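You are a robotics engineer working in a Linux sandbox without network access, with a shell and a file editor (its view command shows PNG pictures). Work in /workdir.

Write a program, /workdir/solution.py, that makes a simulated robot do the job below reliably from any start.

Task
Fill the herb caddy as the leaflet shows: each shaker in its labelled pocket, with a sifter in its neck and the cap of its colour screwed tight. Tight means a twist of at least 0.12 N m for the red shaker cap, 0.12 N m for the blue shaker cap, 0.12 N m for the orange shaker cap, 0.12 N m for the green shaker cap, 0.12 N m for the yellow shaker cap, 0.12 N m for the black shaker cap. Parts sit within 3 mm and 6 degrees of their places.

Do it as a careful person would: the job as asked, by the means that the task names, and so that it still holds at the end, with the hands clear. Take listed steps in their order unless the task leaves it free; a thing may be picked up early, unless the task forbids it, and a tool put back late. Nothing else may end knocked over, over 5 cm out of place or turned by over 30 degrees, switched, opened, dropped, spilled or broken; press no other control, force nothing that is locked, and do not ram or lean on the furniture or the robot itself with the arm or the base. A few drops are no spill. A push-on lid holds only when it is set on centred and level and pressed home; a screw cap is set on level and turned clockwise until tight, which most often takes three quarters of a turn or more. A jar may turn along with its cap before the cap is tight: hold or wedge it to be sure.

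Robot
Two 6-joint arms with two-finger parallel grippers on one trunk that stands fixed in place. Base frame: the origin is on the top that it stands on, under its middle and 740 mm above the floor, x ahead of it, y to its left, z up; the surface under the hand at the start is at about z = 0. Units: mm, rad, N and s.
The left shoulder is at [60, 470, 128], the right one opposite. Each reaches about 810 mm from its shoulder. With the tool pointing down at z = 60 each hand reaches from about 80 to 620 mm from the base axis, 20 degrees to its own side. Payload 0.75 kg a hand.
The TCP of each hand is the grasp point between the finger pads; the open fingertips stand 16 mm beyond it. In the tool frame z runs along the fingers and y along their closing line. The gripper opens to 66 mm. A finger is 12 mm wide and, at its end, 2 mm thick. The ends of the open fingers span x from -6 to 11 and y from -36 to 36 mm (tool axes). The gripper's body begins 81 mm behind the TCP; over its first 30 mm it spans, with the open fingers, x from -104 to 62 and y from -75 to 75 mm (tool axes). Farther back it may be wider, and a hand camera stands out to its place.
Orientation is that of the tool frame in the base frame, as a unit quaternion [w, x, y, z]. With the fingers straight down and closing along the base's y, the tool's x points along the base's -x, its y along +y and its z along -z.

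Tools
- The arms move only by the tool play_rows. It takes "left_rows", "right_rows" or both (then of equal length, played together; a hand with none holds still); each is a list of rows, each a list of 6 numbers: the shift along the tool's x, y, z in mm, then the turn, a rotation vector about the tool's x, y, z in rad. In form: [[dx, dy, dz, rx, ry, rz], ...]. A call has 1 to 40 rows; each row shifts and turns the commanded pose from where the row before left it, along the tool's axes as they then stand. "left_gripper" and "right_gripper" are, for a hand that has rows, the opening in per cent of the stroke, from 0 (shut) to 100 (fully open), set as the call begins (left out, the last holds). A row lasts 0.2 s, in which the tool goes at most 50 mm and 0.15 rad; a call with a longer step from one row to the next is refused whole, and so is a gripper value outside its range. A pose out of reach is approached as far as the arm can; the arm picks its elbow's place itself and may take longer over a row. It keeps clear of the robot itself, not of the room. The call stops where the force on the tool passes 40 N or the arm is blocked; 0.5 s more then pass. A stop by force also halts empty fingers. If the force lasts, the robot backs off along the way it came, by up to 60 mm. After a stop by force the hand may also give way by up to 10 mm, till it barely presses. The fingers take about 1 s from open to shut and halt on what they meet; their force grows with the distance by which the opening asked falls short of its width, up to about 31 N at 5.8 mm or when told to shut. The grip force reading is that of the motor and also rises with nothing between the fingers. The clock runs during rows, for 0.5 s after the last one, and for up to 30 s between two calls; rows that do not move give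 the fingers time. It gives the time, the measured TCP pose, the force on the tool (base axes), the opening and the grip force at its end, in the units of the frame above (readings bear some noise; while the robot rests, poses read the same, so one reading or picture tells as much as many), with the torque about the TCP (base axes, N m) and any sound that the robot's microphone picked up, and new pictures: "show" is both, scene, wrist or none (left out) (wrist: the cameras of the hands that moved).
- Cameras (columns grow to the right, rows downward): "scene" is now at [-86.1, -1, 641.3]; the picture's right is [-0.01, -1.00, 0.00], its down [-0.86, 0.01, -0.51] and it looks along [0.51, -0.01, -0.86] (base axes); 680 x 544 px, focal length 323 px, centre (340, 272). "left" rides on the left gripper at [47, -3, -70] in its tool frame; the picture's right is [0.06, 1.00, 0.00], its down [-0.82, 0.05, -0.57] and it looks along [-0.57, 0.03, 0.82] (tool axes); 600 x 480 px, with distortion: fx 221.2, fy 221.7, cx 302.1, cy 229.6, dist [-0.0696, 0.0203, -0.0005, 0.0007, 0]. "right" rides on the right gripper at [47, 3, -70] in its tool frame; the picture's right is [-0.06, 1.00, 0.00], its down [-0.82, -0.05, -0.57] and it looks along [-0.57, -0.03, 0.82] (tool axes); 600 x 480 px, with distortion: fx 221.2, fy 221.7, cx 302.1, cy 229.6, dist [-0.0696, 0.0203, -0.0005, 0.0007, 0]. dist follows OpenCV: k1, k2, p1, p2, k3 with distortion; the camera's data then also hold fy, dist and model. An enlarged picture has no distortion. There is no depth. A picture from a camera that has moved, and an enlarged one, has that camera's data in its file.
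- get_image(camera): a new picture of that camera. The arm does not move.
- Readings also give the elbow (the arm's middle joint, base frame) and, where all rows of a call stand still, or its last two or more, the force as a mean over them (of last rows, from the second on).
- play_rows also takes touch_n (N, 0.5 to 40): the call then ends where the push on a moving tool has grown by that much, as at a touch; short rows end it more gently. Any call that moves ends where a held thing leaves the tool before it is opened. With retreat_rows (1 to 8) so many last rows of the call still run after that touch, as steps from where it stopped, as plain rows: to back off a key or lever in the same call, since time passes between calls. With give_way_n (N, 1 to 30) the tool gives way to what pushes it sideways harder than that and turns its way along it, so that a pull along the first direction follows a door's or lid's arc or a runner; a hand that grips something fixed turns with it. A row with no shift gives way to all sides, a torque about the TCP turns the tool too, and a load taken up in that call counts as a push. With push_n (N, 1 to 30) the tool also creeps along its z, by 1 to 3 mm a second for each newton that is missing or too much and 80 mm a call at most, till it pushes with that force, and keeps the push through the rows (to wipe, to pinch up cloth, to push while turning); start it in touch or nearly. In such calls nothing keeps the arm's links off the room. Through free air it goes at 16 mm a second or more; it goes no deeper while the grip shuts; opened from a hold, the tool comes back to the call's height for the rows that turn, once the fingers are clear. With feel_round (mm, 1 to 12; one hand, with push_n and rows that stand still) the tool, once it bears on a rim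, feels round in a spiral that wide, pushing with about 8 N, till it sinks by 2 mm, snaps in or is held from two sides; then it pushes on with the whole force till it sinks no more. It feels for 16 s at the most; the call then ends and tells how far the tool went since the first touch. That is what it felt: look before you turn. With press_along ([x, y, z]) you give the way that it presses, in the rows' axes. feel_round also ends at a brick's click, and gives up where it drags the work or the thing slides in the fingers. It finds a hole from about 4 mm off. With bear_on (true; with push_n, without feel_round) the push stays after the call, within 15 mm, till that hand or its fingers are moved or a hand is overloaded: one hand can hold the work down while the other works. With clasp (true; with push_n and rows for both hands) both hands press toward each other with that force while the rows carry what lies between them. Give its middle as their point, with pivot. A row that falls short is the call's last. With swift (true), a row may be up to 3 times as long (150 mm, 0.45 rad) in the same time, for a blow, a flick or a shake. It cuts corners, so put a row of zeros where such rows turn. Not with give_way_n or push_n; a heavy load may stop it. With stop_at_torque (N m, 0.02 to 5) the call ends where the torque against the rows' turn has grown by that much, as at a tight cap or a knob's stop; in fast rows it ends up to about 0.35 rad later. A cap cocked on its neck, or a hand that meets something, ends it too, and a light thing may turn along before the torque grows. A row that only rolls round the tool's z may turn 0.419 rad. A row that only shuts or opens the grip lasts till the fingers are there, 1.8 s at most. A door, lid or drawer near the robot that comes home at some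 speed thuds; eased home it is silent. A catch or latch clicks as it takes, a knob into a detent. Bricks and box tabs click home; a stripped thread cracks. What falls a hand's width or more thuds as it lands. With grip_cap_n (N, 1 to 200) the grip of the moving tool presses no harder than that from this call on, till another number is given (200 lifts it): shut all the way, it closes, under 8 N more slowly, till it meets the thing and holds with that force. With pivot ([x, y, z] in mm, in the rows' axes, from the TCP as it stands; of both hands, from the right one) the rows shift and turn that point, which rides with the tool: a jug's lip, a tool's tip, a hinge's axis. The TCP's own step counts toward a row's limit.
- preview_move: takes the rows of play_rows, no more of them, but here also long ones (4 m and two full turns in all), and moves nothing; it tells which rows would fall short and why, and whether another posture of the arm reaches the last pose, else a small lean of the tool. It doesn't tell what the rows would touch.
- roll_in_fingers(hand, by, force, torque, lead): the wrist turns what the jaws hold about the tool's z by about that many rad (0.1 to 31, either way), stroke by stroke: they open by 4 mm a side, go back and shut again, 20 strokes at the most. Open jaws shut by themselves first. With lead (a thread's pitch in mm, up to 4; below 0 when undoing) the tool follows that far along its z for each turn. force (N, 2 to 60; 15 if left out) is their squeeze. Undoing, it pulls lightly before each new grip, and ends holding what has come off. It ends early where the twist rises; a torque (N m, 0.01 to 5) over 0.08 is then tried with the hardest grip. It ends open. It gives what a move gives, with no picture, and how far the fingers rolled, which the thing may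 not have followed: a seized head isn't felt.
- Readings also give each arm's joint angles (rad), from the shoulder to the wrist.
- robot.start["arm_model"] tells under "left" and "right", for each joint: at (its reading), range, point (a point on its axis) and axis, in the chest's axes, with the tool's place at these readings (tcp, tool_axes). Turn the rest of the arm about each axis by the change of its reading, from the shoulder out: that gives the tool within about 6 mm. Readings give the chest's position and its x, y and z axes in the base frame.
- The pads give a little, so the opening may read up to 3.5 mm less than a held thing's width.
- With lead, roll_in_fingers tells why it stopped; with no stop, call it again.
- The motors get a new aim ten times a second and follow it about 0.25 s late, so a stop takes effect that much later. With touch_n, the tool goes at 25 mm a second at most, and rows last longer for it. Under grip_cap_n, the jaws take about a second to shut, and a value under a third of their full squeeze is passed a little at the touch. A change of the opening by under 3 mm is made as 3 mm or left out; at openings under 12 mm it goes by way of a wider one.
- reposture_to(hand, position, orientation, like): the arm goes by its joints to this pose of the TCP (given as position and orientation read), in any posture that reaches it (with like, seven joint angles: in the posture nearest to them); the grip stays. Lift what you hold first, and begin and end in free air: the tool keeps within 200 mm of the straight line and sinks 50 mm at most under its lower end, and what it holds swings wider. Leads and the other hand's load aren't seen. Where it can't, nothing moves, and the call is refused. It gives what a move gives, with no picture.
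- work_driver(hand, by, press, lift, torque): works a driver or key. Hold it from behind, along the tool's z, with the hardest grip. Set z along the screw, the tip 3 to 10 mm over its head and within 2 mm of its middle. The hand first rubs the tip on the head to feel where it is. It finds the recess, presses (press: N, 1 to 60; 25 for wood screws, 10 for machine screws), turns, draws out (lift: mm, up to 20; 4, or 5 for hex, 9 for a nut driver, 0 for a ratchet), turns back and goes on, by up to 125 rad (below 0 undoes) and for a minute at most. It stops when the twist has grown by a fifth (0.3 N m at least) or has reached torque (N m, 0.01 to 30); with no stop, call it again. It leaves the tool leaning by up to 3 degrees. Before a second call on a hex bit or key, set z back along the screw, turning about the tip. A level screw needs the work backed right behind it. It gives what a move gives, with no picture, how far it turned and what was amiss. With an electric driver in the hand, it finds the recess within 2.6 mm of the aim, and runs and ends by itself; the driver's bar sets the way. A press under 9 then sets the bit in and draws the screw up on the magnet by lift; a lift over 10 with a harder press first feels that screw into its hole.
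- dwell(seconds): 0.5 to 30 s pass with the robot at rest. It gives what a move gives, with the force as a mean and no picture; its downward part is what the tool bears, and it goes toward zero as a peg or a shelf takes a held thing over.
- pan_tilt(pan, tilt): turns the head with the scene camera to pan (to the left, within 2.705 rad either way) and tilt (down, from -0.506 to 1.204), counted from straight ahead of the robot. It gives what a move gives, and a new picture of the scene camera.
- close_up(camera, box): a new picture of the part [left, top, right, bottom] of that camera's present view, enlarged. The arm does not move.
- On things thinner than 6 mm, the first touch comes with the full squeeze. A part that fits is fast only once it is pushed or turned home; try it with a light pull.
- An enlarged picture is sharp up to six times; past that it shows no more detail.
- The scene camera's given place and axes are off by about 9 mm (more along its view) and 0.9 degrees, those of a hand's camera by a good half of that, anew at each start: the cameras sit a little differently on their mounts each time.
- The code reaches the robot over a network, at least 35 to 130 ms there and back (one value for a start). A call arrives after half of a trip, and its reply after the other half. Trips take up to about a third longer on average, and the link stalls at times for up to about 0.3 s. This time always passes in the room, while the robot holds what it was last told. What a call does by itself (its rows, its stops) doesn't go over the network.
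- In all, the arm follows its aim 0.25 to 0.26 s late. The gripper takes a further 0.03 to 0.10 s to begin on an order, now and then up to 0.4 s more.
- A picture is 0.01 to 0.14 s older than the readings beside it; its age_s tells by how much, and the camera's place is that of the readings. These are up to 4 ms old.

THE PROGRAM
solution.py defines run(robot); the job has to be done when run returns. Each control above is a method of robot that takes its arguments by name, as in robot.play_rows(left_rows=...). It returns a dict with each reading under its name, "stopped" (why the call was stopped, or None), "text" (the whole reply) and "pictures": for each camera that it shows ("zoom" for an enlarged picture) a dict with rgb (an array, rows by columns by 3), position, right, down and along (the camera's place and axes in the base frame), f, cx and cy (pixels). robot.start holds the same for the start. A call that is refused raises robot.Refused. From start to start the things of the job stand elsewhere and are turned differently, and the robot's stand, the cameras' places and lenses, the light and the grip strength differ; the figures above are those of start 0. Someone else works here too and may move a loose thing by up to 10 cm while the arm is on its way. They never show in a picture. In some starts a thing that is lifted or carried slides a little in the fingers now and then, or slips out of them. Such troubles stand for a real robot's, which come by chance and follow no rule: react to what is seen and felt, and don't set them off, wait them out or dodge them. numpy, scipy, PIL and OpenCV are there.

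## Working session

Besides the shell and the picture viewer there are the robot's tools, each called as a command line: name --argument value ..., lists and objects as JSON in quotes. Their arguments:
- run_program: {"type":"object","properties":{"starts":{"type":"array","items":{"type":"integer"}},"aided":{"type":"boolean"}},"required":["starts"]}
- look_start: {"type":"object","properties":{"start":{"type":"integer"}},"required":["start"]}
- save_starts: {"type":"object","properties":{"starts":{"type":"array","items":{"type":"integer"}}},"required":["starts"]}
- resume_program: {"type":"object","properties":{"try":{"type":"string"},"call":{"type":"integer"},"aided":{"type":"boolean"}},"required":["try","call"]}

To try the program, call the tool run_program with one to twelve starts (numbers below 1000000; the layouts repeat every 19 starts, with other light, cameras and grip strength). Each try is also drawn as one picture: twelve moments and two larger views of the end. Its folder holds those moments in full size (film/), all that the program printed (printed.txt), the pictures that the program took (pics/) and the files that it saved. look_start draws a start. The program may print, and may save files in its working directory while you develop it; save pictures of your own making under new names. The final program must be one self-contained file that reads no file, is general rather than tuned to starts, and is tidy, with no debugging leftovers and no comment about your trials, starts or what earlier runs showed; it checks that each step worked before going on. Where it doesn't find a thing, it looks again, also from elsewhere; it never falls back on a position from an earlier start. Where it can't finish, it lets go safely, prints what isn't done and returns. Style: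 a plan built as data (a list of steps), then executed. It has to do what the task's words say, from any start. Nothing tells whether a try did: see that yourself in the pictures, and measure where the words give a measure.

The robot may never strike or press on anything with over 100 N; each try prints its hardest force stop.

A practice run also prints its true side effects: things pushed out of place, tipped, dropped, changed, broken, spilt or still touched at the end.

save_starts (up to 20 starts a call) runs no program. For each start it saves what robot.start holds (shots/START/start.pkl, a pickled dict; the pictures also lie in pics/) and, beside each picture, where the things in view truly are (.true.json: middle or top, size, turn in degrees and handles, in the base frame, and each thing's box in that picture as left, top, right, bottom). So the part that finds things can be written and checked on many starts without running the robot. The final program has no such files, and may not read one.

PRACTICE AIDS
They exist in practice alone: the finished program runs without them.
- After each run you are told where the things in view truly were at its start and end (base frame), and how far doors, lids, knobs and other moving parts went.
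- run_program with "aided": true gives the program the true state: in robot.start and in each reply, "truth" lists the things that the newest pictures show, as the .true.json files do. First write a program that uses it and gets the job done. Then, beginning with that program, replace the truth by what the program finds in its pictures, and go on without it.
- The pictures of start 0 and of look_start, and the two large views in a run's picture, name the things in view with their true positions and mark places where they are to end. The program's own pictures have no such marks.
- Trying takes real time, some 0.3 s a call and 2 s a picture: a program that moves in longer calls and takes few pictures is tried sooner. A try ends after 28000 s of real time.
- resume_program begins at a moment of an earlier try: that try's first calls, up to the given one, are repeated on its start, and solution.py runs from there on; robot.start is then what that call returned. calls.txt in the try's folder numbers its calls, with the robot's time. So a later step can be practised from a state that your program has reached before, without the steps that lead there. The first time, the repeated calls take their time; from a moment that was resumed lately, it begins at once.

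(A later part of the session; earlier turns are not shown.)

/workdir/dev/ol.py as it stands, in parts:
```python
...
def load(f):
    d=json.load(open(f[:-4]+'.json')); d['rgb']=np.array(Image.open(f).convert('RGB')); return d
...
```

```bash
cd /workdir && cat src/p2_vision.py
```

```text
# ------------------------------------------------------------------ pictures

TABLE_RGB = np.array([200.0, 175.0, 135.0])
# hue, its tolerance, least saturation
TINTS = {"red": (0, 10, 0.42), "orange": (25, 7, 0.58), "yellow": (51, 7, 0.55),
         "green": (128, 26, 0.25), "blue": (218, 16, 0.42)}


def hsv_of(rgb):
    flat = np.ascontiguousarray(rgb, np.float32).reshape(1, -1, 3) / 255
    return np.moveaxis(cv2.cvtColor(flat, cv2.COLOR_RGB2HSV).reshape(np.shape(rgb)), -1, 0)


def likeness(kind, rgb):
    """How much each colour is of a kind, from 0 to 1.

    "bright" and "dark" are judged against the other colours along the last axis but one.
    """
    if kind.startswith("not "):
        return 1 - likeness(kind[4:], rgb)
    if kind in ("bright", "dark"):
        grey = rgb.mean(-1)
        low, high = grey.min(-1, keepdims=True), grey.max(-1, keepdims=True)
        share = ramp(grey, low + 0.15 * (high - low), high - 0.3 * (high - low) + 1)
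        return share if kind == "bright" else 1 - share
    hue, saturation, value = hsv_of(rgb)

    def near(middle, tolerance):
        return ramp(-np.abs(wrapped(hue - middle, 360)), -1.6 * tolerance, -0.8 * tolerance)

    if kind == "black":
        return ramp(-value, -0.5, -0.4) * ramp(-saturation * value, -0.13, -0.09)
    if kind == "white":
        return ramp(-saturation, -0.25, -0.15) * ramp(value, 0.45, 0.6)
    if kind == "wood":
        return (near(38, 11) * ramp(saturation, 0.13, 0.2) * ramp(-saturation, -0.72, -0.62)
                * ramp(value, 0.25, 0.35))
    middle, tolerance, least = TINTS[kind]
    return near(middle, tolerance) * ramp(saturation, least - 0.05, least + 0.08) * ramp(value, 0.1, 0.16)


def balance_of(rgb):
    """The gains that give the wood in a picture its standard colour; None if little wood shows."""
    some = rgb[::4, ::4].astype(np.float32)
    hue, saturation, value = hsv_of(some)
    wood = (hue > 20) & (hue < 70) & (saturation > 0.1) & (saturation < 0.55) & (value > 0.3)
    return TABLE_RGB / np.median(some[wood], 0) if wood.mean() > 0.06 else None


def camera_pose(picture):
    u, _, v = np.linalg.svd(np.array([picture["right"], picture["down"], picture["along"]], float).T)
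    return pose(u @ v, picture["position"])


class View:
    """A colour-balanced picture, its camera's pose, and a mask of what is known to be in the way."""

    def __init__(self, picture, camera, gains):
        self.image = np.asarray(picture["rgb"], np.float32) * np.asarray(gains, np.float32)
        self.focal = np.array([picture["f"], picture.get("fy", picture["f"])], float)
        self.centre = np.array([picture["cx"], picture["cy"]], float) - 0.5
        self.distortion = picture.get("dist")
        self.camera = camera
        self.size = np.array(self.image.shape[1::-1])
        self.clear = np.ones(self.image.shape[:2], np.float32)
        self.maps = {}

    def pixels_of(self, local):
        """Pixels of points given in the camera's frame."""
        flat = local[..., :2] / np.maximum(local[..., 2:], 1.0)
        if self.distortion is not None:
            k1, k2, p1, p2, k3 = self.distortion
            x, y = np.moveaxis(np.clip(flat, -4, 4), -1, 0)
            r2 = np.minimum(x * x + y * y, 4.5)
            k = 1 + r2 * (k1 + r2 * (k2 + r2 * k3))
            flat = np.stack([x * k + 2 * p1 * x * y + p2 * (r2 + 2 * x * x),
                             y * k + p1 * (r2 + 2 * y * y) + 2 * p2 * x * y], -1)
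        return np.clip(flat * self.focal + self.centre, -20000, 20000)

    def pixels(self, points):
        return self.pixels_of(carried(inverse(self.camera), points))

    def sample(self, pixels, image=None):
        image = self.image if image is None else image
        flat = pixels.reshape(-1, 2).astype(np.float32)
        rows = np.vstack([flat, np.zeros((512 - len(flat) % 512, 2), np.float32)]).reshape(-1, 512, 2)
        values = cv2.remap(image, rows, None, cv2.INTER_LINEAR, borderMode=cv2.BORDER_CONSTANT)
        return values.reshape((-1,) + image.shape[2:])[:len(flat)].reshape(pixels.shape[:-1] + image.shape[2:])

    def share(self, kind, points):
        """How much the picture shows this kind of colour at each point."""
        if kind not in self.maps:
            self.maps[kind] = likeness(kind, cv2.GaussianBlur(self.image, (0, 0), 0.7)).astype(np.float32)
        pixels = self.pixels(points)
        return self.sample(pixels, self.maps[kind]) * self.sample(pixels, self.clear)

    def shows(self, points):
        return self.sample(self.pixels(points), self.clear) > 0.99

    def hide(self, points, margin=2):
        """Masks the convex body that these points span."""
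        local = carried(inverse(self.camera), points)
        if local[:, 2].min() > 3:
            hull = cv2.convexHull(np.round(self.pixels_of(local)).astype(np.int32))
            cv2.fillConvexPoly(self.clear, hull, 0)
            cv2.polylines(self.clear, [hull], True, 0, 2 * margin + 1)

    def box_round(self, points):
        """The part of the picture that holds these points, as close_up takes it."""
        pixels = self.pixels(points).reshape(-1, 2)
        low, high = np.clip(pixels.min(0), 0, self.size - 20), np.clip(pixels.max(0), 20, self.size)
        return [int(low[0]), int(low[1]), int(np.ceil(high[0])), int(np.ceil(high[1]))]


# ------------------------------------------------------------------ outlines

# Points on an edge, its direction there, a direction to its outer side, the colours on both sides.
Edge = namedtuple("Edge", "points along out inner outer")


def circle(radius, z, count=40):
    out = heading(np.arange(count) * 2 * np.pi / count)
    return radius * out + z * UP, out


def rounded_square(half, corner, z):
    """Points round a square with round corners, and their outward normals."""
    straight = half - corner
    bend = heading(np.radians([15, 35, 55, 75]))
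    side = np.array([[half, y, 0] for y in np.linspace(-straight, straight, 11)])
    points = np.vstack([side, [straight, straight, 0] + corner * bend])
    out = np.vstack([np.tile([1.0, 0, 0], (len(side), 1)), bend])
    quarters = [turn(k * np.pi / 2 * UP).T for k in range(4)]
    return np.vstack([points @ q for q in quarters]) + z * UP, np.vstack([out @ q for q in quarters])


def facing(points, out, eye):
    """The cosine between a wall's normal and the way to the eye."""
    way = eye - points
    return np.sum(out * way, 1) / np.linalg.norm(way, axis=1)


def flanks(points, out, eye, heights, inner, outer):
    """The two upright edges along which a wall of this cross-section ends for the eye."""
    across = np.cross(UP, eye) / max(np.hypot(*eye[:2]), 1e-6)
    way = points[:, :2] - eye[:2]
    angle = np.arctan2(way @ across[:2], way @ -eye[:2] / max(np.hypot(*eye[:2]), 1e-6))
    if np.ptp(angle) > 2.2:
        return []
    ends = [angle.argmin(), angle.argmax()]
    return [Edge(at_height(points[i], 0) + np.outer(heights, UP), np.tile(UP, (len(heights), 1)),
                 np.tile(out[i], (len(heights), 1)), inner, outer) for i in ends]


def caddy_outline(eye, colour=None):
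    edges = []
    for name, pocket in POCKETS.items():
        rim = ([(x, s * LABEL_HALF[1], 0, s) for s in (-1, 1) for x in np.linspace(-26, 26, 14)]
               + [(s * LABEL_HALF[0], y, s, 0) for s in (-1, 1) for y in np.linspace(-6, 6, 6)])
        rim = np.array(rim, float)
        out = at_height(rim[:, 2:], 0)
        edges.append(Edge(at_height(rim[:, :2] + pocket + LABEL_SHIFT, CADDY_TOP),
                          np.cross(UP, out), out, name, "wood"))
    return edges


def shaker_outline(eye, colour):
    points, out = rounded_square(SHAKER_HALF, SHAKER_CORNER, 0)
    edges = flanks(points, out, eye, np.linspace(BAND[0] + 3, BAND[1] - 3, 8), colour, "not " + colour)
    for z, way in zip(BAND, (-UP, UP)):
        seen = facing(points + z * UP, out, eye) > 0.1
        edges.append(Edge(points[seen] + z * UP, np.cross(UP, out[seen]), np.tile(way, (seen.sum(), 1)),
                          colour, "not " + colour))
    points, out = rounded_square(HERB_HALF, HERB_CORNER, HERB_TOP)
    return edges + [Edge(points, np.cross(UP, out), out, "bright", "dark")]


def sifter_outline(eye, colour=None):
    points, out = circle(HOLE_RADIUS, SIFTER_TOP, 10)
    holes = np.vstack([np.zeros(3), circle(HOLE_RING, 0, 6)[0]])
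    out = np.tile(out, (len(holes), 1))
    return [Edge((holes[:, None] + points).reshape(-1, 3), np.cross(UP, out), out, "dark", "bright")]


def cap_outline(eye, colour):
    points, out = circle(CAP_RADIUS, 0, 72)
    edges = flanks(points, out, eye, np.linspace(3, CAP_TOP - 3, 8), colour, "not " + colour)
    for z, side in ((0.0, 1), (CAP_TOP - 0.5, -1)):
        seen = side * facing(points + z * UP, out, eye) > 0.02
        edges.append(Edge(points[seen] + z * UP, np.cross(UP, out[seen]), out[seen], colour, "not " + colour))
    return edges


Kind = namedtuple("Kind", "outline top width symmetry")
KINDS = {"caddy": Kind(caddy_outline, CADDY_TOP, 2 * CADDY_HALF[0], 2 * np.pi),
         "shaker": Kind(shaker_outline, SHAKER_TOP, 2 * SHAKER_HALF, np.pi / 2),
         "sifter": Kind(sifter_outline, SIFTER_TOP, 2 * SIFTER_RADIUS, np.pi / 3),
         "cap": Kind(cap_outline, CAP_TOP, 2 * CAP_RADIUS, None)}


def body_of(kind):
    """Points that span a thing, in its own frame."""
    if kind == "caddy":
        return np.vstack([at_height(grid([-1, 1], [-1, 1]).reshape(-1, 2) * CADDY_HALF, z) for z in (0, CADDY_TOP)])
    if kind == "shaker":
        return np.vstack([rounded_square(SHAKER_HALF, SHAKER_CORNER, z)[0] for z in (0, 64)]
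                         + [circle(18, SHAKER_TOP, 16)[0]])
    return np.vstack([circle(KINDS[kind].width / 2, z, 24)[0] for z in (0, KINDS[kind].top)])


# ------------------------------------------------------------------ fitting an outline

# seen: the share of the edge points in view that were found; count: how many that is;
# firmness: the information that the picture gave on a nudge of the pose.
Fit = namedtuple("Fit", "pose seen count firmness")


def trace(view, T, edge, reach):
    """Looks across an edge, `reach` mm to each side, for where its two colours meet."""
    points = carried(T, edge.points)
    here = view.pixels(points)
    along = view.pixels(points + 0.1 * edge.along @ T[:3, :3].T) - here
    normal = along[:, ::-1] * [1, -1] / (np.linalg.norm(along, axis=1, keepdims=True) + 1e-9)
    normal *= np.sign(np.sum(normal * (view.pixels(points + 0.1 * edge.out @ T[:3, :3].T) - here), 1))[:, None]
    scale = view.focal[0] / max(np.mean(carried(inverse(view.camera), points)[:, 2]), 20.0)
    span = max(reach * scale, 1.5)
    step = max(0.5, span / 24)
    side = int(np.ceil(max(1.5, 0.45 * scale) / step))
    half = int(np.ceil(span / step))
    offsets = step * np.arange(-half - side - 2, half + side + 3)
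    across = here[:, None] + offsets[None, :, None] * normal[:, None]
    colours, clear = view.sample(across), view.sample(across, view.clear) > 0.99
    change = np.linalg.norm(np.gradient(colours, axis=1), axis=2)
    at = np.arange(side + 2, len(offsets) - side - 2)
    merit = (likeness(edge.inner, colours)[:, at - side] * likeness(edge.outer, colours)[:, at + side]
             * clear[:, at - side] * clear[:, at + side]
             * (change[:, at] >= change[:, at - 1]) * (change[:, at] >= change[:, at + 1]))
    jump = np.linalg.norm(colours[:, at + side] - colours[:, at - side], axis=2)
    score = merit * np.sqrt(jump * change[:, at]) * (1 - 0.5 * (offsets[at] / (span + step)) ** 2)
    best, rows = score.argmax(1), np.arange(len(points))
    peak = at[best][:, None] + np.arange(-2, 3)
    weight = change[rows[:, None], peak] ** 2 + 1e-6
    offset = np.sum(weight * offsets[peak], 1) / weight.sum(1)
    found = (merit[rows, best] > 0.25) & (jump[rows, best] > 14)
    middle = len(offsets) // 2
    visible = clear[:, middle - side] & clear[:, middle + side]
    return here + offset[:, None] * normal, normal, found, visible, np.full(len(points), scale)


def fit_outline(views, kind, colour, guess, doubt, reaches=(4, 3, 2, 1.2, 0.8), start=None):
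    """Fits a thing's pose to its edges in one or more views.

    doubt gives how far the pose may lie from the guess, as a nudge in the thing's own frame.
    """
    T = guess if start is None else start
    prior = np.diag(1 / np.asarray(doubt, float) ** 2)
    for reach in reaches:
        traces = []
        for view in views:
            eye = carried(inverse(T), view.camera[:3, 3])
            edges = [edge for edge in KINDS[kind].outline(eye, colour) if len(edge.points)]
            parts = zip(*[(edge.points,) + trace(view, T, edge, reach) for edge in edges])
            traces.append((view,) + tuple(np.concatenate(part) for part in parts))
        found, visible, scale = (np.concatenate([t[i] for t in traces]) for i in (4, 5, 6))
        if found.sum() < 8:
            return Fit(guess, 0.0, 0, np.zeros((6, 6)))

        def misses(at):
            return np.concatenate([np.sum((target - view.pixels(carried(at, points))) * normal, 1)
                                   for view, points, target, normal, *_ in traces])

        for _ in range(3):
            miss = misses(T)
            sizes = np.array([0.02] * 3 + [0.0004] * 3)
            slope = np.stack([(miss - misses(T @ nudge(step))) / step.sum() for step in np.diag(sizes)], 1)
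            noise = np.maximum(0.4, 0.12 * scale)
            spread = max(1.0, 1.2 * np.median(np.abs(miss / noise)[found]))
            weight = found / (1 + (miss / noise / spread / 2.5) ** 2) ** 2 / (noise * spread) ** 2
            weight *= min(1.0, 40 / found.sum())
            firmness = slope.T @ (slope * weight[:, None])
            pull = prior @ nudge_of(inverse(guess) @ T)
            T = T @ nudge(np.linalg.solve(firmness + prior, slope.T @ (weight * miss) - pull))
    good = found & (np.abs(misses(T)) < np.maximum(0.9, 0.45 * scale))
    return Fit(T, good.sum() / max(visible.sum(), good.sum(), 1), int(good.sum()), firmness)


# ------------------------------------------------------------------ finding things

def peaks(score, places, least, spacing, most):
    """The indices of the best scores that lie at least `spacing` apart."""
    order = np.argsort(-score, axis=None)[:4000]
    order = order[score.ravel()[order] > least]
    flat, chosen = places.reshape(-1, places.shape[-1]), []
    while len(order) and len(chosen) < most:
        chosen.append(order[0])
        order = order[np.hypot(*(flat[order, :2] - flat[order[0], :2]).T) > spacing]
    return chosen


def spot_caddy(view, colour, low, high):
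    """Rough poses of the caddy: where labels of the right colours lie in bare wood."""
    cell, border = 2, 70
    places = grid(np.arange(low[0] - cell * border, high[0] + cell * border, cell),
                  np.arange(low[1] - cell * border, high[1] + cell * border, cell))
    maps = {kind: cv2.blur(view.share(kind, at_height(places, CADDY_TOP)), (3, 3)) for kind in (*POCKETS, "wood")}
    inner = places[border:-border, border:-border]

    def layer(kind, offset):
        i, j = border + np.round(offset / cell).astype(int)
        return maps[kind][i:i + inner.shape[0], j:j + inner.shape[1]]

    yaws = np.radians(np.arange(0, 360, 4))
    scores = []
    for yaw in yaws:
        rotation, score = turn(yaw * UP)[:2, :2], 0
        for name, pocket in POCKETS.items():
            for x in (-22, 0, 22):
                middle = pocket + LABEL_SHIFT + [x, 0]
                ink = sum(layer(name, rotation @ (middle + [0, y])) for y in (-5, 5))
                wood = np.minimum(*(layer("wood", rotation @ (middle + [0, y])) for y in (-11, 11)))
                score = score + ink * (0.2 + wood)
        scores.append(score)
    best, score = np.argmax(scores, 0), np.max(scores, 0)
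    return [standing(at_height(inner.reshape(-1, 2)[i], 0), yaws[best.ravel()[i]])
            for i in peaks(score, inner, max(2.0, 0.6 * score.max()), 30, 3)]


def spot_shaker(view, colour, low, high, foot=2.0):
    """Rough poses of a shaker: where its band shows on the faces that are turned to the camera."""
    places = at_height(grid(np.arange(low[0], high[0], 3), np.arange(low[1], high[1], 3)).reshape(-1, 2), foot)
    way = view.camera[:3, 3] - places
    front = places + SHAKER_HALF * heading(np.arctan2(way[:, 1], way[:, 0]))
    places = places[sum(view.share(colour, front + z * UP) for z in (BAND[0] + 4, BAND[1] - 4)) > 1]
    if not len(places):
        return []
    yaws = np.radians(np.arange(0, 90, 10))
    points, out = (part[::2] for part in rounded_square(SHAKER_HALF, SHAKER_CORNER, 0))
    scores = []
    for yaw in yaws:
        ring, normal = (part @ turn(yaw * UP).T for part in (points, out))
        wall = places[:, None] + ring
        way = view.camera[:3, 3] - wall - np.mean(BAND) * UP
        area = ramp(np.sum(way * normal, 2) / np.linalg.norm(way, axis=2), 0.05, 0.4)
        layers = ((BAND[0] - 4, -1), (BAND[0] + 3, 1), (BAND[1] - 3, 1), (BAND[1] + 5, -1))
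        total = sum(sign * view.share(colour, wall + z * UP) for z, sign in layers)
        scores.append(np.sum(total * area, 1) / (2 * area.sum(1) + 2))
    best, score = np.argmax(scores, 0), np.max(scores, 0)
    return [standing(places[i], yaws[best[i]]) for i in peaks(score, places, 0.25, 25, 4)]


def spot_sifter(view, colour, low, high, foot=2.0):
    """Rough poses of sifters: where the pattern of holes shows in white."""
    cell, half = 0.7, 17
    places = grid(np.arange(low[0] - 12, high[0] + 12, cell), np.arange(low[1] - 12, high[1] + 12, cell))
    points = at_height(places, foot + SIFTER_TOP)
    grey = cv2.GaussianBlur(view.sample(view.pixels(points)).mean(-1), (0, 0), 0.8)
    patch = grid(*[cell * np.arange(-half, half + 1)] * 2)
    yaws = np.radians(np.arange(0, 60, 7.5))
    scores = []
    for yaw in yaws:
        holes = np.vstack([np.zeros(3), HOLE_RING * heading(yaw + np.arange(6) * np.pi / 3)])[:, :2]
        pattern = ramp(np.linalg.norm(patch[:, :, None] - holes, axis=3).min(2), 1.0, 3.2)
        scores.append(cv2.matchTemplate(grey, pattern.astype(np.float32), cv2.TM_CCOEFF_NORMED))
    inner = np.s_[half:-half, half:-half]
    white = cv2.blur(view.share("white", points), (2 * half, 2 * half))[inner]
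    best, score = np.argmax(scores, 0), np.max(scores, 0) * ramp(white, 0.3, 0.55)
    return [standing(at_height(places[inner].reshape(-1, 2)[i], foot), yaws[best.ravel()[i]])
            for i in peaks(score, places[inner], 0.5, 25, 12)]


def spot_cap(view, colour, low, high, foot=2.0):
    """Rough poses of a cap: where a disc of its colour ends on the side away from the camera."""
    places = at_height(grid(np.arange(low[0], high[0], 2), np.arange(low[1], high[1], 2)).reshape(-1, 2), foot)
    places = places[view.share(colour, places + CAP_TOP * UP) > 0.5]
    if not len(places):
        return []
    disc = np.vstack([circle(18, CAP_TOP, 16)[0], circle(9, CAP_TOP, 6)[0]])
    away = places - view.camera[:3, 3]
    beyond = 26 * heading(np.arctan2(away[:, 1], away[:, 0])[:, None] + np.radians(np.arange(-100, 101, 20)))
    score = (view.share(colour, places[:, None] + disc).mean(1)
             - view.share(colour, places[:, None] + beyond + CAP_TOP * UP).mean(1))
    return [standing(places[i]) for i in peaks(score, places, 0.5, 25, 4)]


SPOTTERS = {"caddy": spot_caddy, "shaker": spot_shaker, "sifter": spot_sifter, "cap": spot_cap}
ON_TABLE = (8, 8, 2.5, 0.006, 0.006, 0.2)


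def find(view, kind, colour, low, high, doubt=ON_TABLE, **height):
    """Fits of everything of this kind that stands between two corners, the clearest first."""
    reaches = (1.5, 1.2, 1, 0.8) if kind == "sifter" else (5, 4, 3, 2, 1.2, 0.8)
    fits = [fit_outline([view], kind, colour, rough, doubt, reaches)
            for rough in SPOTTERS[kind](view, colour, low, high, **height)]
    return sorted(fits, key=lambda fit: -fit.seen * np.sqrt(fit.count))
```

```bash
cd /workdir && cat dev/x0.py dev/a4.py dev/ol.py dev/t1.py dev/mont.py
```

```text
import numpy as np, pickle, time
from scipy.spatial.transform import Rotation as Rot
np.set_printoptions(precision=2, suppress=True, linewidth=160)
def qR(q): return Rot.from_quat([q[1],q[2],q[3],q[0]]).as_matrix()
def rv(v): return Rot.from_rotvec(v).as_matrix()
def lg(R): return Rot.from_matrix(R).as_rotvec()
DOWN=np.diag([-1.,1,-1])
def down(yaw): return rv([0,0,np.radians(yaw)])@DOWN
LOG=[]
class Arm:
    def __init__(s,robot,side):
        s.robot=robot; s.side=side; s.read(robot.start); s.cp=s.p.copy(); s.cR=DOWN.copy()
    def read(s,r):
        s.r=r; s.p=np.array(r[s.side+'_position']); s.R=qR(r[s.side+'_orientation']); s.q=np.array(r[s.side+'_joint angles']); s.F=np.array(r[s.side+'_wrist_force']); s.M=np.array(r[s.side+'_moment']); s.open=r[s.side+'_opening']
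    def go(s,p,R=None,step=30,still=0,grip=None,**kw):
        R=s.cR if R is None else R
        p=np.array(p,float); w=lg(s.cR.T@R)
        n=max(1,int(np.ceil(max(np.linalg.norm(p-s.cp)/step,np.linalg.norm(w)/0.14))))
        rows=[]; d=(p-s.cp)/n
        for i in range(n):
            rows.append([float(x) for x in np.r_[s.cR.T@d,w/n]]); s.cR=s.cR@rv(w/n)
        s.cp=p
        rows+=[[0.]*6]*still
        if grip is not None: kw[s.side+'_gripper']=grip
        while rows:
            r=s.robot.play_rows(**{s.side+'_rows':rows[:40]},**kw); rows=rows[40:]
        s.read(r)
        LOG.append(dict(side=s.side,cp=s.cp.copy(),cR=s.cR.copy(),r={k:v for k,v in r.items()}))
        return r
    def show(s,tag=''):
        print(tag,s.side[0],'t%.1f'%s.r['time'],'cmd',s.cp,'err',s.p-s.cp,'rot',np.degrees(lg(s.R@s.cR.T)),'F',s.F,'M',s.M,'o',s.open,s.r['stopped'] or '')
def pic(robot,cam,box=None,tag=''):
    r=robot.get_image(camera=cam) if box is None else robot.close_up(camera=cam,box=box)
    p=list(r['pictures'].values())[0]
    LOG.append(dict(pic=p,cam=cam,tag=tag,truth=r.get('truth')))
    return p
def save(): pickle.dump(LOG,open('log.pkl','wb'))

def fk(m,q):
    R=np.eye(3); t=np.zeros(3); ax=[];pt=[]
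    for i in (0,1,3,4,5,6):
        a=np.array(m['axis'][i]); p=np.array(m['point'][i]); a=a/np.linalg.norm(a)
        aw=R@a; pw=R@p+t; ax.append(aw); pt.append(pw)
        Ri=rv(aw*(q[i]-m['at'][i])); R=Ri@R; t=Ri@(t-pw)+pw
    P=R@np.array(m['tcp'])+t; T=R@np.array(m['tool_axes']).T
    J=np.array([np.r_[np.cross(a,P-p),a] for a,p in zip(ax,pt)]).T
    return P+[0,0,128],T,J
class Arm2(Arm):
    def __init__(s,robot,side):
        super().__init__(robot,side); s.cR=s.R.copy(); s.m=robot.start['arm_model'][side]
    def go(s,*a,**k):
        r=super().go(*a,**k)
        if r['stopped'] and 'measured one' in r['stopped']: s.cp=s.p.copy(); s.cR=s.R.copy()
        return r
    def dq(s):
        P,T,J=fk(s.m,s.q); return np.linalg.solve(J,np.r_[s.p-s.cp,lg(s.R@s.cR.T)])*1000
    def show(s,tag=''):
        print(tag,s.side[0],'t%.1f'%s.r['time'],'cmd',s.cp,'err',s.p-s.cp,'dq',np.round(s.dq(),1),'F',s.F,'o',s.open,s.r['stopped'] or '')
def snap(robot,A,box=None,tag=''):
    p=pic(robot,A.side,box,tag); LOG[-1].update(p=A.p,R=A.R,q=A.q,cp=A.cp.copy(),cR=A.cR.copy(),open=A.open); return p
def truth(r,name): return [t for t in r['truth'] if name in t['name']]
import sys; sys.path.insert(0,'dev')
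from v0 import *
from scipy.optimize import least_squares
out=pickle.load(open('dev/cal.pkl','rb'))
for s in out:
    st=pickle.load(open(f'runs/004_start{s}/log.pkl','rb'))[0]['start']
    for side in ('right','left'):
        m=st['arm_model'][side]; D=[d for d in out[s] if d['side']==side and d['n']>108]
        def model(x,d):
            P,T,J=fk(m,d['q'])
            dq=x[:6]*1e-3
            r=np.hypot(*(P[:2]-np.array(m['point'][0][:2])))
            dq=dq+np.array([0,x[12],x[13],0,0,0])*1e-3*(r-450)/450
            q2=d['q']+np.insert(dq,2,0); P2,T2,_=fk(m,q2)
            dR=T2@T.T; Rt=dR@d['R']; pt=d['p']+P2-P+x[14:17]
            return pt+Rt@(d['R'].T@(d['vp']-d['p'])+x[6:9]), Rt@rv(x[9:12]*1e-3)@d['R'].T@d['vR']
        for name,sb in (('joints',.01),('joints+base',5)):
            def res(x):
                o=[]
                for d in D:
                    pc,Rc=model(x,d); e=lg(d['Rc']@Rc.T)
                    lever=d['p']-d['vp']+[0,0,-60]
                    o.append(np.r_[(d['pc']-pc+np.cross(e,lever))/.4,e/.002])
                return np.r_[np.concatenate(o),x/np.array([30]*6+[4]*3+[8]*3+[15,15]+[sb]*3)]
            r=least_squares(res,np.zeros(17),loss='soft_l1'); e=res(r.x)[:-17].reshape(-1,6)
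            print(s,side,name,len(D),'dq',r.x[:6].round(0),'cam',r.x[6:9].round(1),r.x[9:12].round(0),'flex',r.x[12:14].round(0),'base',r.x[14:].round(1),'| rms mm',(np.sqrt((e[:,:3]**2).mean(0))*.4),'deg',np.degrees(np.sqrt((e[:,3:]**2).mean(0))*.002))
import sys,glob,json,pickle,time; sys.path.insert(0,'/workdir/dev')
from PIL import Image
from mont import mont
import os
for f in sorted(glob.glob('/workdir/src/p*.py')): exec(compile(open(f).read(),f,'exec'))
np.set_printoptions(precision=2, suppress=True, linewidth=170)
def load(f):
    d=json.load(open(f[:-4]+'.json')); d['rgb']=np.array(Image.open(f).convert('RGB')); return d
def overlay(view,items,zoom=1,crop=None,reach=1.0):
    im=np.clip(view.image*(0.6+0.4*view.clear[...,None]),0,255).astype('u1')
    o=np.zeros(2)
    if crop is not None:
        pts=np.vstack([view.pixels(carried(T,body_of(k))) for k,c,T in items]); m=(pts.min(0)+pts.max(0))/2; h=max(np.ptp(pts[:,0])/2,np.ptp(pts[:,1])/1.6)*crop
        o=m-[h,h*.8]; zoom=340/h
        im=cv2.warpAffine(im,np.array([[zoom,0,-o[0]*zoom],[0,zoom,-o[1]*zoom]]),(680,544),flags=cv2.INTER_CUBIC)
    for k,c,T in items:
        for e in KINDS[k].outline(carried(inverse(T),view.camera[:3,3]),c):
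            if not len(e.points): continue
            tg,n,found,vis,sc=trace(view,T,e,reach); here=view.pixels(carried(T,e.points))
            for a,b,f,v in zip(here,tg,found,vis):
                good=f and np.linalg.norm(a-b)<max(.9,.45*sc[0])
                cv2.circle(im,tuple(np.round((a-o)*zoom).astype(int).tolist()),2 if crop else 1,(0,255,255) if good else (255,0,255) if v else (90,90,255),-1)
    return im
exec(open('/workdir/dev/ol.py').read())
full=load('runs/002_start2/pics/000_scene.png'); g=balance_of(full['rgb']); print(g)
ims=[]
for f in ('006','007','008'):
    p=load(f'runs/002_start2/pics/{f}_zoom.png'); v=View(p,camera_pose(p),g); print(f,balance_of(p['rgb']))
    items=[]
    for kind,cols in (('caddy',[None]),('sifter',[None]),('shaker',POCKETS),('cap',POCKETS)):
        for c in cols:
            t=time.time(); fits=find(v,kind,c,(40,-520),(560,480))
            for x in fits:
                print('  ',kind,c,x.pose[:3,3].round(1),'%.0f'%np.degrees(yaw_of(x.pose)),'seen %.2f n %d'%(x.seen,x.count),'%.2fs'%(time.time()-t))
                if x.seen>.4: items.append((kind,c,x.pose))
    ims.append(overlay(v,items))
mont(ims[1:],w=680)
import sys, numpy as np
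from PIL import Image, ImageDraw
def mont(ims,out='pics/m.png',cols=2,w=680,labels=None):
    T=[]
    for i,im in enumerate(ims):
        if isinstance(im,str): im=Image.open(im).convert('RGB')
        elif isinstance(im,np.ndarray): im=Image.fromarray(np.clip(im,0,255).astype('u1'))
        im=im.resize((w,int(w*.8)),Image.LANCZOS)
        if labels: ImageDraw.Draw(im).text((4,4),str(labels[i]),fill=(255,0,255))
        T.append(np.array(im))
    while len(T)%cols: T.append(T[0]*0)
    Image.fromarray(np.vstack([np.hstack(T[i:i+cols]) for i in range(0,len(T),cols)])).save(out)
if __name__=='__main__':
    mont(sys.argv[3:],cols=int(sys.argv[1]),w=int(sys.argv[2]),labels=[f.split('/')[-1] for f in sys.argv[3:]])
```

```bash
cd /workdir && head -60 all_true.txt | cut -c1-220; ls shots/0 shots/0/pics; ls runs/005_start1/pics runs/004_start0/pics | head -120
```

```text
--- start 0
   bamboo herb caddy [306.0, 25.0, 17.0] [240.0, 170.0, 34.0] 19.0 0 [0.0, 34.0] 
   blue shaker cap [334.0, 299.0, 15.0] [44.0, 44.0, 22.0] -90.0 0 [4.0, 27.0] 
   chilli shaker [394.0, -178.0, 41.0] [42.0, 42.0, 74.0] -95.0 0 [4.0, 78.0] 
   garlic shaker [407.0, 371.0, 41.0] [42.0, 42.0, 74.0] -95.0 0 [4.0, 78.0] 
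   orange shaker cap [334.0, 227.0, 15.0] [44.0, 44.0, 22.0] -90.0 0 [4.0, 27.0] 
   oregano shaker [407.0, 299.0, 41.0] [42.0, 42.0, 74.0] -86.0 0 [4.0, 78.0] 
   pepper shaker [394.0, -250.0, 41.0] [42.0, 42.0, 74.0] -86.0 0 [4.0, 78.0] 
   red shaker cap [334.0, 371.0, 15.0] [44.0, 44.0, 22.0] -90.0 0 [4.0, 27.0] 
   salt shaker [407.0, 227.0, 41.0] [42.0, 42.0, 74.0] -82.0 0 [4.0, 78.0] 
   seasoning shaker [394.0, -322.0, 41.0] [42.0, 42.0, 74.0] -82.0 0 [4.0, 78.0] 
   white sifter [172.0, -294.0, 7.0] [36.0, 36.0, 14.0] 154.0 0 [0.0, 14.0] 
   white sifter [248.0, -322.0, 11.0] [36.0, 36.0, 14.0] -90.0 0 [4.0, 18.0] 
   white sifter [248.0, -178.0, 11.0] [36.0, 36.0, 14.0] -90.0 0 [4.0, 18.0] 
   white sifter [261.0, 227.0, 11.0] [36.0, 36.0, 14.0] -90.0 0 [4.0, 18.0] 
   white sifter [261.0, 299.0, 11.0] [36.0, 36.0, 14.0] -90.0 0 [4.0, 18.0] 
   white sifter [261.0, 371.0, 11.0] [36.0, 36.0, 14.0] -90.0 0 [4.0, 18.0] 
--- start 1
   bamboo herb caddy [362.0, 15.0, 17.0] [240.0, 170.0, 34.0] -90.0 0 [0.0, 34.0] 
   blue shaker cap [327.0, 316.0, 15.0] [44.0, 44.0, 22.0] -89.0 0 [4.0, 27.0] 
   chilli shaker [394.0, -178.0, 41.0] [42.0, 42.0, 74.0] -95.0 0 [4.0, 78.0] 
   garlic shaker [400.0, 388.0, 41.0] [42.0, 42.0, 74.0] -94.0 0 [4.0, 78.0] 
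   orange shaker cap [328.0, 244.0, 15.0] [44.0, 44.0, 22.0] -89.0 0 [4.0, 27.0] 
   oregano shaker [400.0, 316.0, 41.0] [42.0, 42.0, 74.0] -85.0 0 [4.0, 78.0] 
   pepper shaker [394.0, -250.0, 41.0] [42.0, 42.0, 74.0] -86.0 0 [4.0, 78.0] 
   red shaker cap [327.0, 388.0, 15.0] [44.0, 44.0, 22.0] -89.0 0 [4.0, 27.0] 
   salt shaker [401.0, 244.0, 41.0] [42.0, 42.0, 74.0] -81.0 0 [4.0, 78.0] 
   seasoning shaker [394.0, -322.0, 41.0] [42.0, 42.0, 74.0] -82.0 0 [4.0, 78.0] 
   white sifter [172.0, -279.0, 7.0] [36.0, 36.0, 14.0] -27.0 0 [0.0, 14.0] 
   white sifter [248.0, -178.0, 11.0] [36.0, 36.0, 14.0] -90.0 0 [4.0, 18.0] 
   white sifter [254.0, 315.0, 11.0] [36.0, 36.0, 14.0] -89.0 0 [4.0, 18.0] 
   white sifter [254.0, 387.0, 11.0] [36.0, 36.0, 14.0] -89.0 0 [4.0, 18.0] 
   white sifter [255.0, 243.0, 11.0] [36.0, 36.0, 14.0] -89.0 0 [4.0, 18.0] 
   white sifter [263.0, -292.0, 11.0] [36.0, 36.0, 14.0] -21.0 0 [4.0, 18.0] 
--- start 2
   bamboo herb caddy [330.0, -21.0, 17.0] [240.0, 170.0, 34.0] 95.0 0 [0.0, 34.0] 
   blue shaker cap [325.0, 257.0, 15.0] [44.0, 44.0, 22.0] -86.0 0 [4.0, 27.0] 
   chilli shaker [400.0, -230.0, 41.0] [42.0, 42.0, 74.0] -96.0 0 [4.0, 78.0] 
   garlic shaker [394.0, 333.0, 41.0] [42.0, 42.0, 74.0] -91.0 0 [4.0, 78.0] 
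   orange shaker cap [330.0, 185.0, 15.0] [44.0, 44.0, 22.0] -86.0 0 [4.0, 27.0] 
   oregano shaker [398.0, 261.0, 41.0] [42.0, 42.0, 74.0] -82.0 0 [4.0, 78.0] 
   pepper shaker [400.0, -302.0, 41.0] [42.0, 42.0, 74.0] -87.0 0 [4.0, 78.0] 
   red shaker cap [321.0, 329.0, 15.0] [44.0, 44.0, 22.0] -86.0 0 [4.0, 27.0] 
   salt shaker [403.0, 189.0, 41.0] [42.0, 42.0, 74.0] -78.0 0 [4.0, 78.0] 
   seasoning shaker [399.0, -374.0, 41.0] [42.0, 42.0, 74.0] -83.0 0 [4.0, 78.0] 
   white sifter [108.0, -336.0, 7.0] [36.0, 36.0, 14.0] -40.0 0 [0.0, 14.0] 
   white sifter [179.0, -395.0, 7.0] [36.0, 36.0, 14.0] -80.0 0 [0.0, 14.0] 
   white sifter [248.0, 324.0, 11.0] [36.0, 36.0, 14.0] -86.0 0 [4.0, 18.0] 
   white sifter [252.0, 252.0, 11.0] [36.0, 36.0, 14.0] -86.0 0 [4.0, 18.0] 
   white sifter [254.0, -229.0, 11.0] [36.0, 36.0, 14.0] -91.0 0 [4.0, 18.0] 
   white sifter [257.0, 181.0, 11.0] [36.0, 36.0, 14.0] -86.0 0 [4.0, 18.0] 
--- start 3
   bamboo herb caddy [358.0, -83.0, 17.0] [240.0, 170.0, 34.0] 158.0 0 [0.0, 34.0] 
   blue shaker cap [383.0, 230.0, 15.0] [44.0, 44.0, 22.0] -90.0 0 [4.0, 27.0] 
   chilli shaker [456.0, -284.0, 41.0] [42.0, 42.0, 74.0] -97.0 0 [4.0, 78.0] 
   garlic shaker [456.0, 301.0, 41.0] [42.0, 42.0, 74.0] -95.0 0 [4.0, 78.0] 
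   orange shaker cap [382.0, 158.0, 15.0] [44.0, 44.0, 22.0] -90.0 0 [4.0, 27.0] 
   oregano shaker [456.0, 229.0, 41.0] [42.0, 42.0, 74.0] -86.0 0 [4.0, 78.0] 
   pepper shaker [454.0, -356.0, 41.0] [42.0, 42.0, 74.0] -88.0 0 [4.0, 78.0] 
   red shaker cap [383.0, 302.0, 15.0] [44.0, 44.0, 22.0] -90.0 0 [4.0, 27.0] 
shots/0:
pics
start.pkl

shots/0/pics:
000_left.json
000_left.png
000_left.true.json
000_right.json
000_right.png
000_right.true.json
000_scene.json
000_scene.png
000_scene.true.json
runs/004_start0/pics:
000_left.json
000_left.png
000_right.json
000_right.png
000_scene.json
000_scene.png
003_scene.json
003_scene.png
006_right.json
006_right.png
009_right.json
009_right.png
011_right.json
011_right.png
013_right.json
013_right.png
016_right.json
016_right.png
018_right.json
018_right.png
021_right.json
021_right.png
023_right.json
023_right.png
025_right.json
025_right.png
028_right.json
028_right.png
030_right.json
030_right.png
032_right.json
032_right.png
035_right.json
035_right.png
037_right.json
037_right.png
039_right.json
039_right.png
042_right.json
042_right.png
044_right.json
044_right.png
049_right.json
049_right.png
050_zoom.json
050_zoom.png
054_left.json
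054_left.png
056_left.json
056_left.png
058_left.json
058_left.png
061_left.json
061_left.png
063_left.json
063_left.png
065_left.json
065_left.png
068_left.json
068_left.png
070_left.json
070_left.png
072_left.json
072_left.png
075_left.json
075_left.png
077_left.json
077_left.png
079_left.json
079_left.png
082_left.json
082_left.png
084_left.json
084_left.png
086_left.json
086_left.png
089_left.json
089_left.png
091_left.json
091_left.png
096_left.json
096_left.png
097_zoom.json
097_zoom.png

runs/005_start1/pics:
000_left.json
000_left.png
000_right.json
000_right.png
000_scene.json
000_scene.png
003_scene.json
003_scene.png
004_zoom.json
004_zoom.png
006_zoom.json
006_zoom.png
009_zoom.json
009_zoom.png
011_zoom.json
011_zoom.png
018_right.json
018_right.png
019_zoom.json
019_zoom.png
020_zoom.json
020_zoom.png
024_right.json
024_right.png
025_zoom.json
025_zoom.png
029_right.json
029_right.png
030_zoom.json
030_zoom.png
035_left.json
035_left.png
```

View /workdir/start0/pics/000_scene.png

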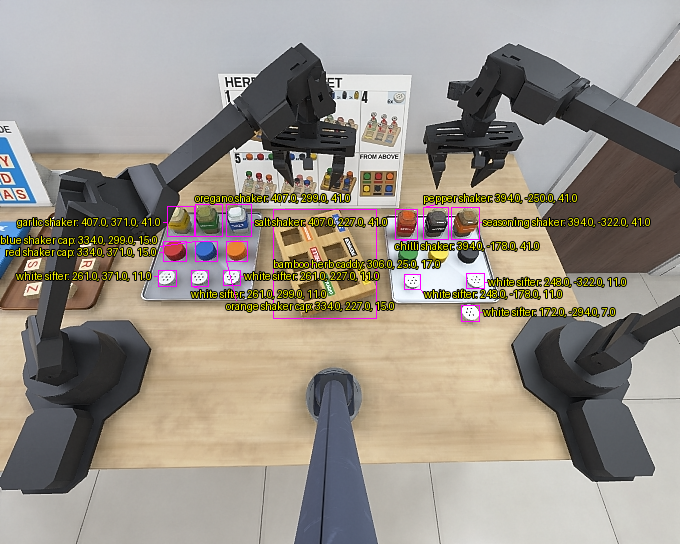

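```bash
cd /workdir && python3 dev/mont.py 2 680 runs/002_start2/pics/007_zoom.png runs/002_start2/pics/008_zoom.png runs/005_start1/pics/018_right.png runs/005_start1/pics/029_right.png runs/004_start0/pics/009_right.png runs/004_start0/pics/049_right.png; python3 - <<'E'
import pickle
s=pickle.load(open('/workdir/shots/0/start.pkl','rb'))
print({k:(v if k not in('pictures','text') else '...') for k,v in s.items()})
print({k:v for k,v in s['pictures']['right'].items() if k!='rgb'})
E
```

```text
{'stopped': None, 'text': '...', 'time': 0.0, 'left_position': [349.8, 42.9, 222.0], 'left_orientation': [-0.005, 0.003, 1.0, 0.007], 'left_wrist_force': [-0.1, -0.3, 0.1], 'left_moment': [-0.06, -0.04, 0.03], 'left_opening': 65.9, 'left_grasp_force': 0.0, 'left_joint angles': [0.974, 0.689, 0.0, 0.541, 0.002, 1.929, 0.969], 'left_elbow': [193.1, 273.9, 320.9], 'right_position': [347.1, -231.5, 224.1], 'right_orientation': [-0.005, -0.002, 1.0, -0.004], 'right_wrist_force': [0.3, 0.4, 1.2], 'right_moment': [0.0, -0.04, 0.03], 'right_opening': 65.9, 'right_grasp_force': 0.1, 'right_joint angles': [0.693, 0.056, 0.0, 1.517, 0.002, 1.585, 0.688], 'right_elbow': [119.0, -420.9, 423.9], 'chest position': [0.1, 0.1, 128.0], 'chest axes': [[1.0, 0.0, 0.0], [0.0, 1.0, 0.0], [0.0, 0.0, 1.0]], 'head pan, tilt': [-0.012, 1.037], 'pictures': '...', 'arm_model': {'left': {'at': [0.97459, 0.6901, 0.0, 0.54105, 0.00105, 1.92911, 0.96831], 'range': [[-3.05433, 3.05433], [-1.81514, 1.22173], [0.0, 0.0], [0.03491, 3.10669], [-3.05433, 3.05433], [-1.8326, 2.19911], [-3.05433, 3.05433]], 'point': [[60.0, 470.0, -48.0], [60.0, 470.0, 0.0], [60.0, 470.0, 0.0], [193.0, 273.9, 193.5], [298.9, 117.9, 260.1], [351.8, 39.9, 293.4], [350.7, 41.4, 188.7]], 'axis': [[0.0, 0.0, -1.0], [0.8275, 0.5614, 0.0],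 [0.0, 0.0, 0.0], [0.8275, 0.5614, 0.0], [-0.5294, 0.7803, -0.3331], [0.8277, 0.5612, -0.0009], [0.0112, -0.0149, 0.9998]], 'slides': [False, False, False, False, False, False, False], 'tcp': [349.7, 42.8, 93.7], 'tool_axes': [[-0.9999, 0.0059, 0.0105], [0.006, 0.9999, 0.0148], [-0.0104, 0.0149, -0.9998]]}, 'right': {'at': [0.6929, 0.05603, 0.0, 1.51582, 0.00105, 1.58406, 0.68836], 'range': [[-3.05433, 3.05433], [-1.81514, 1.22173], [0.0, 0.0], [0.03491, 3.10669], [-3.05433, 3.05433], [-1.8326, 2.19911], [-3.05433, 3.05433]], 'point': [[60.0, -470.0, -48.0], [60.0, -470.0, 0.0], [60.0, -470.0, 0.0], [118.7, -421.3, 296.2], [272.5, -293.5, 296.0], [349.5, -229.7, 295.9], [348.2, -230.5, 191.2]], 'axis': [[0.0, 0.0, 1.0], [-0.6388, 0.7694, 0.0], [0.0, 0.0, 0.0], [-0.6388, 0.7694, 0.0], [0.7694, 0.6388, -0.0011], [-0.6388, 0.7694, 0.001], [-0.0117, -0.0083, -0.9999]], 'slides': [False, False, False, False, False, False, False], 'tcp': [347.2, -231.3, 96.2], 'tool_axes': [[-0.9999, -0.0038, 0.0109], [-0.0039, 1.0, -0.0083], [-0.0109, -0.0083, -0.9999]]}}}
{'position': array([ 301.7, -228.3,  295.3]), 'right': array([ 0.0559,  0.9984, -0.0075]), 'down': array([ 0.8236, -0.0418,  0.5656]), 'along': array([ 0.5645, -0.0378, -0.8246]), 'f': 221.2, 'cx': 302.1, 'cy': 229.6, 'fy': 221.7, 'dist': array([-0.0696,  0.0203, -0.0005,  0.0007,  0.    ]), 'model': 'radial', 'age_s': 0.03}
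```

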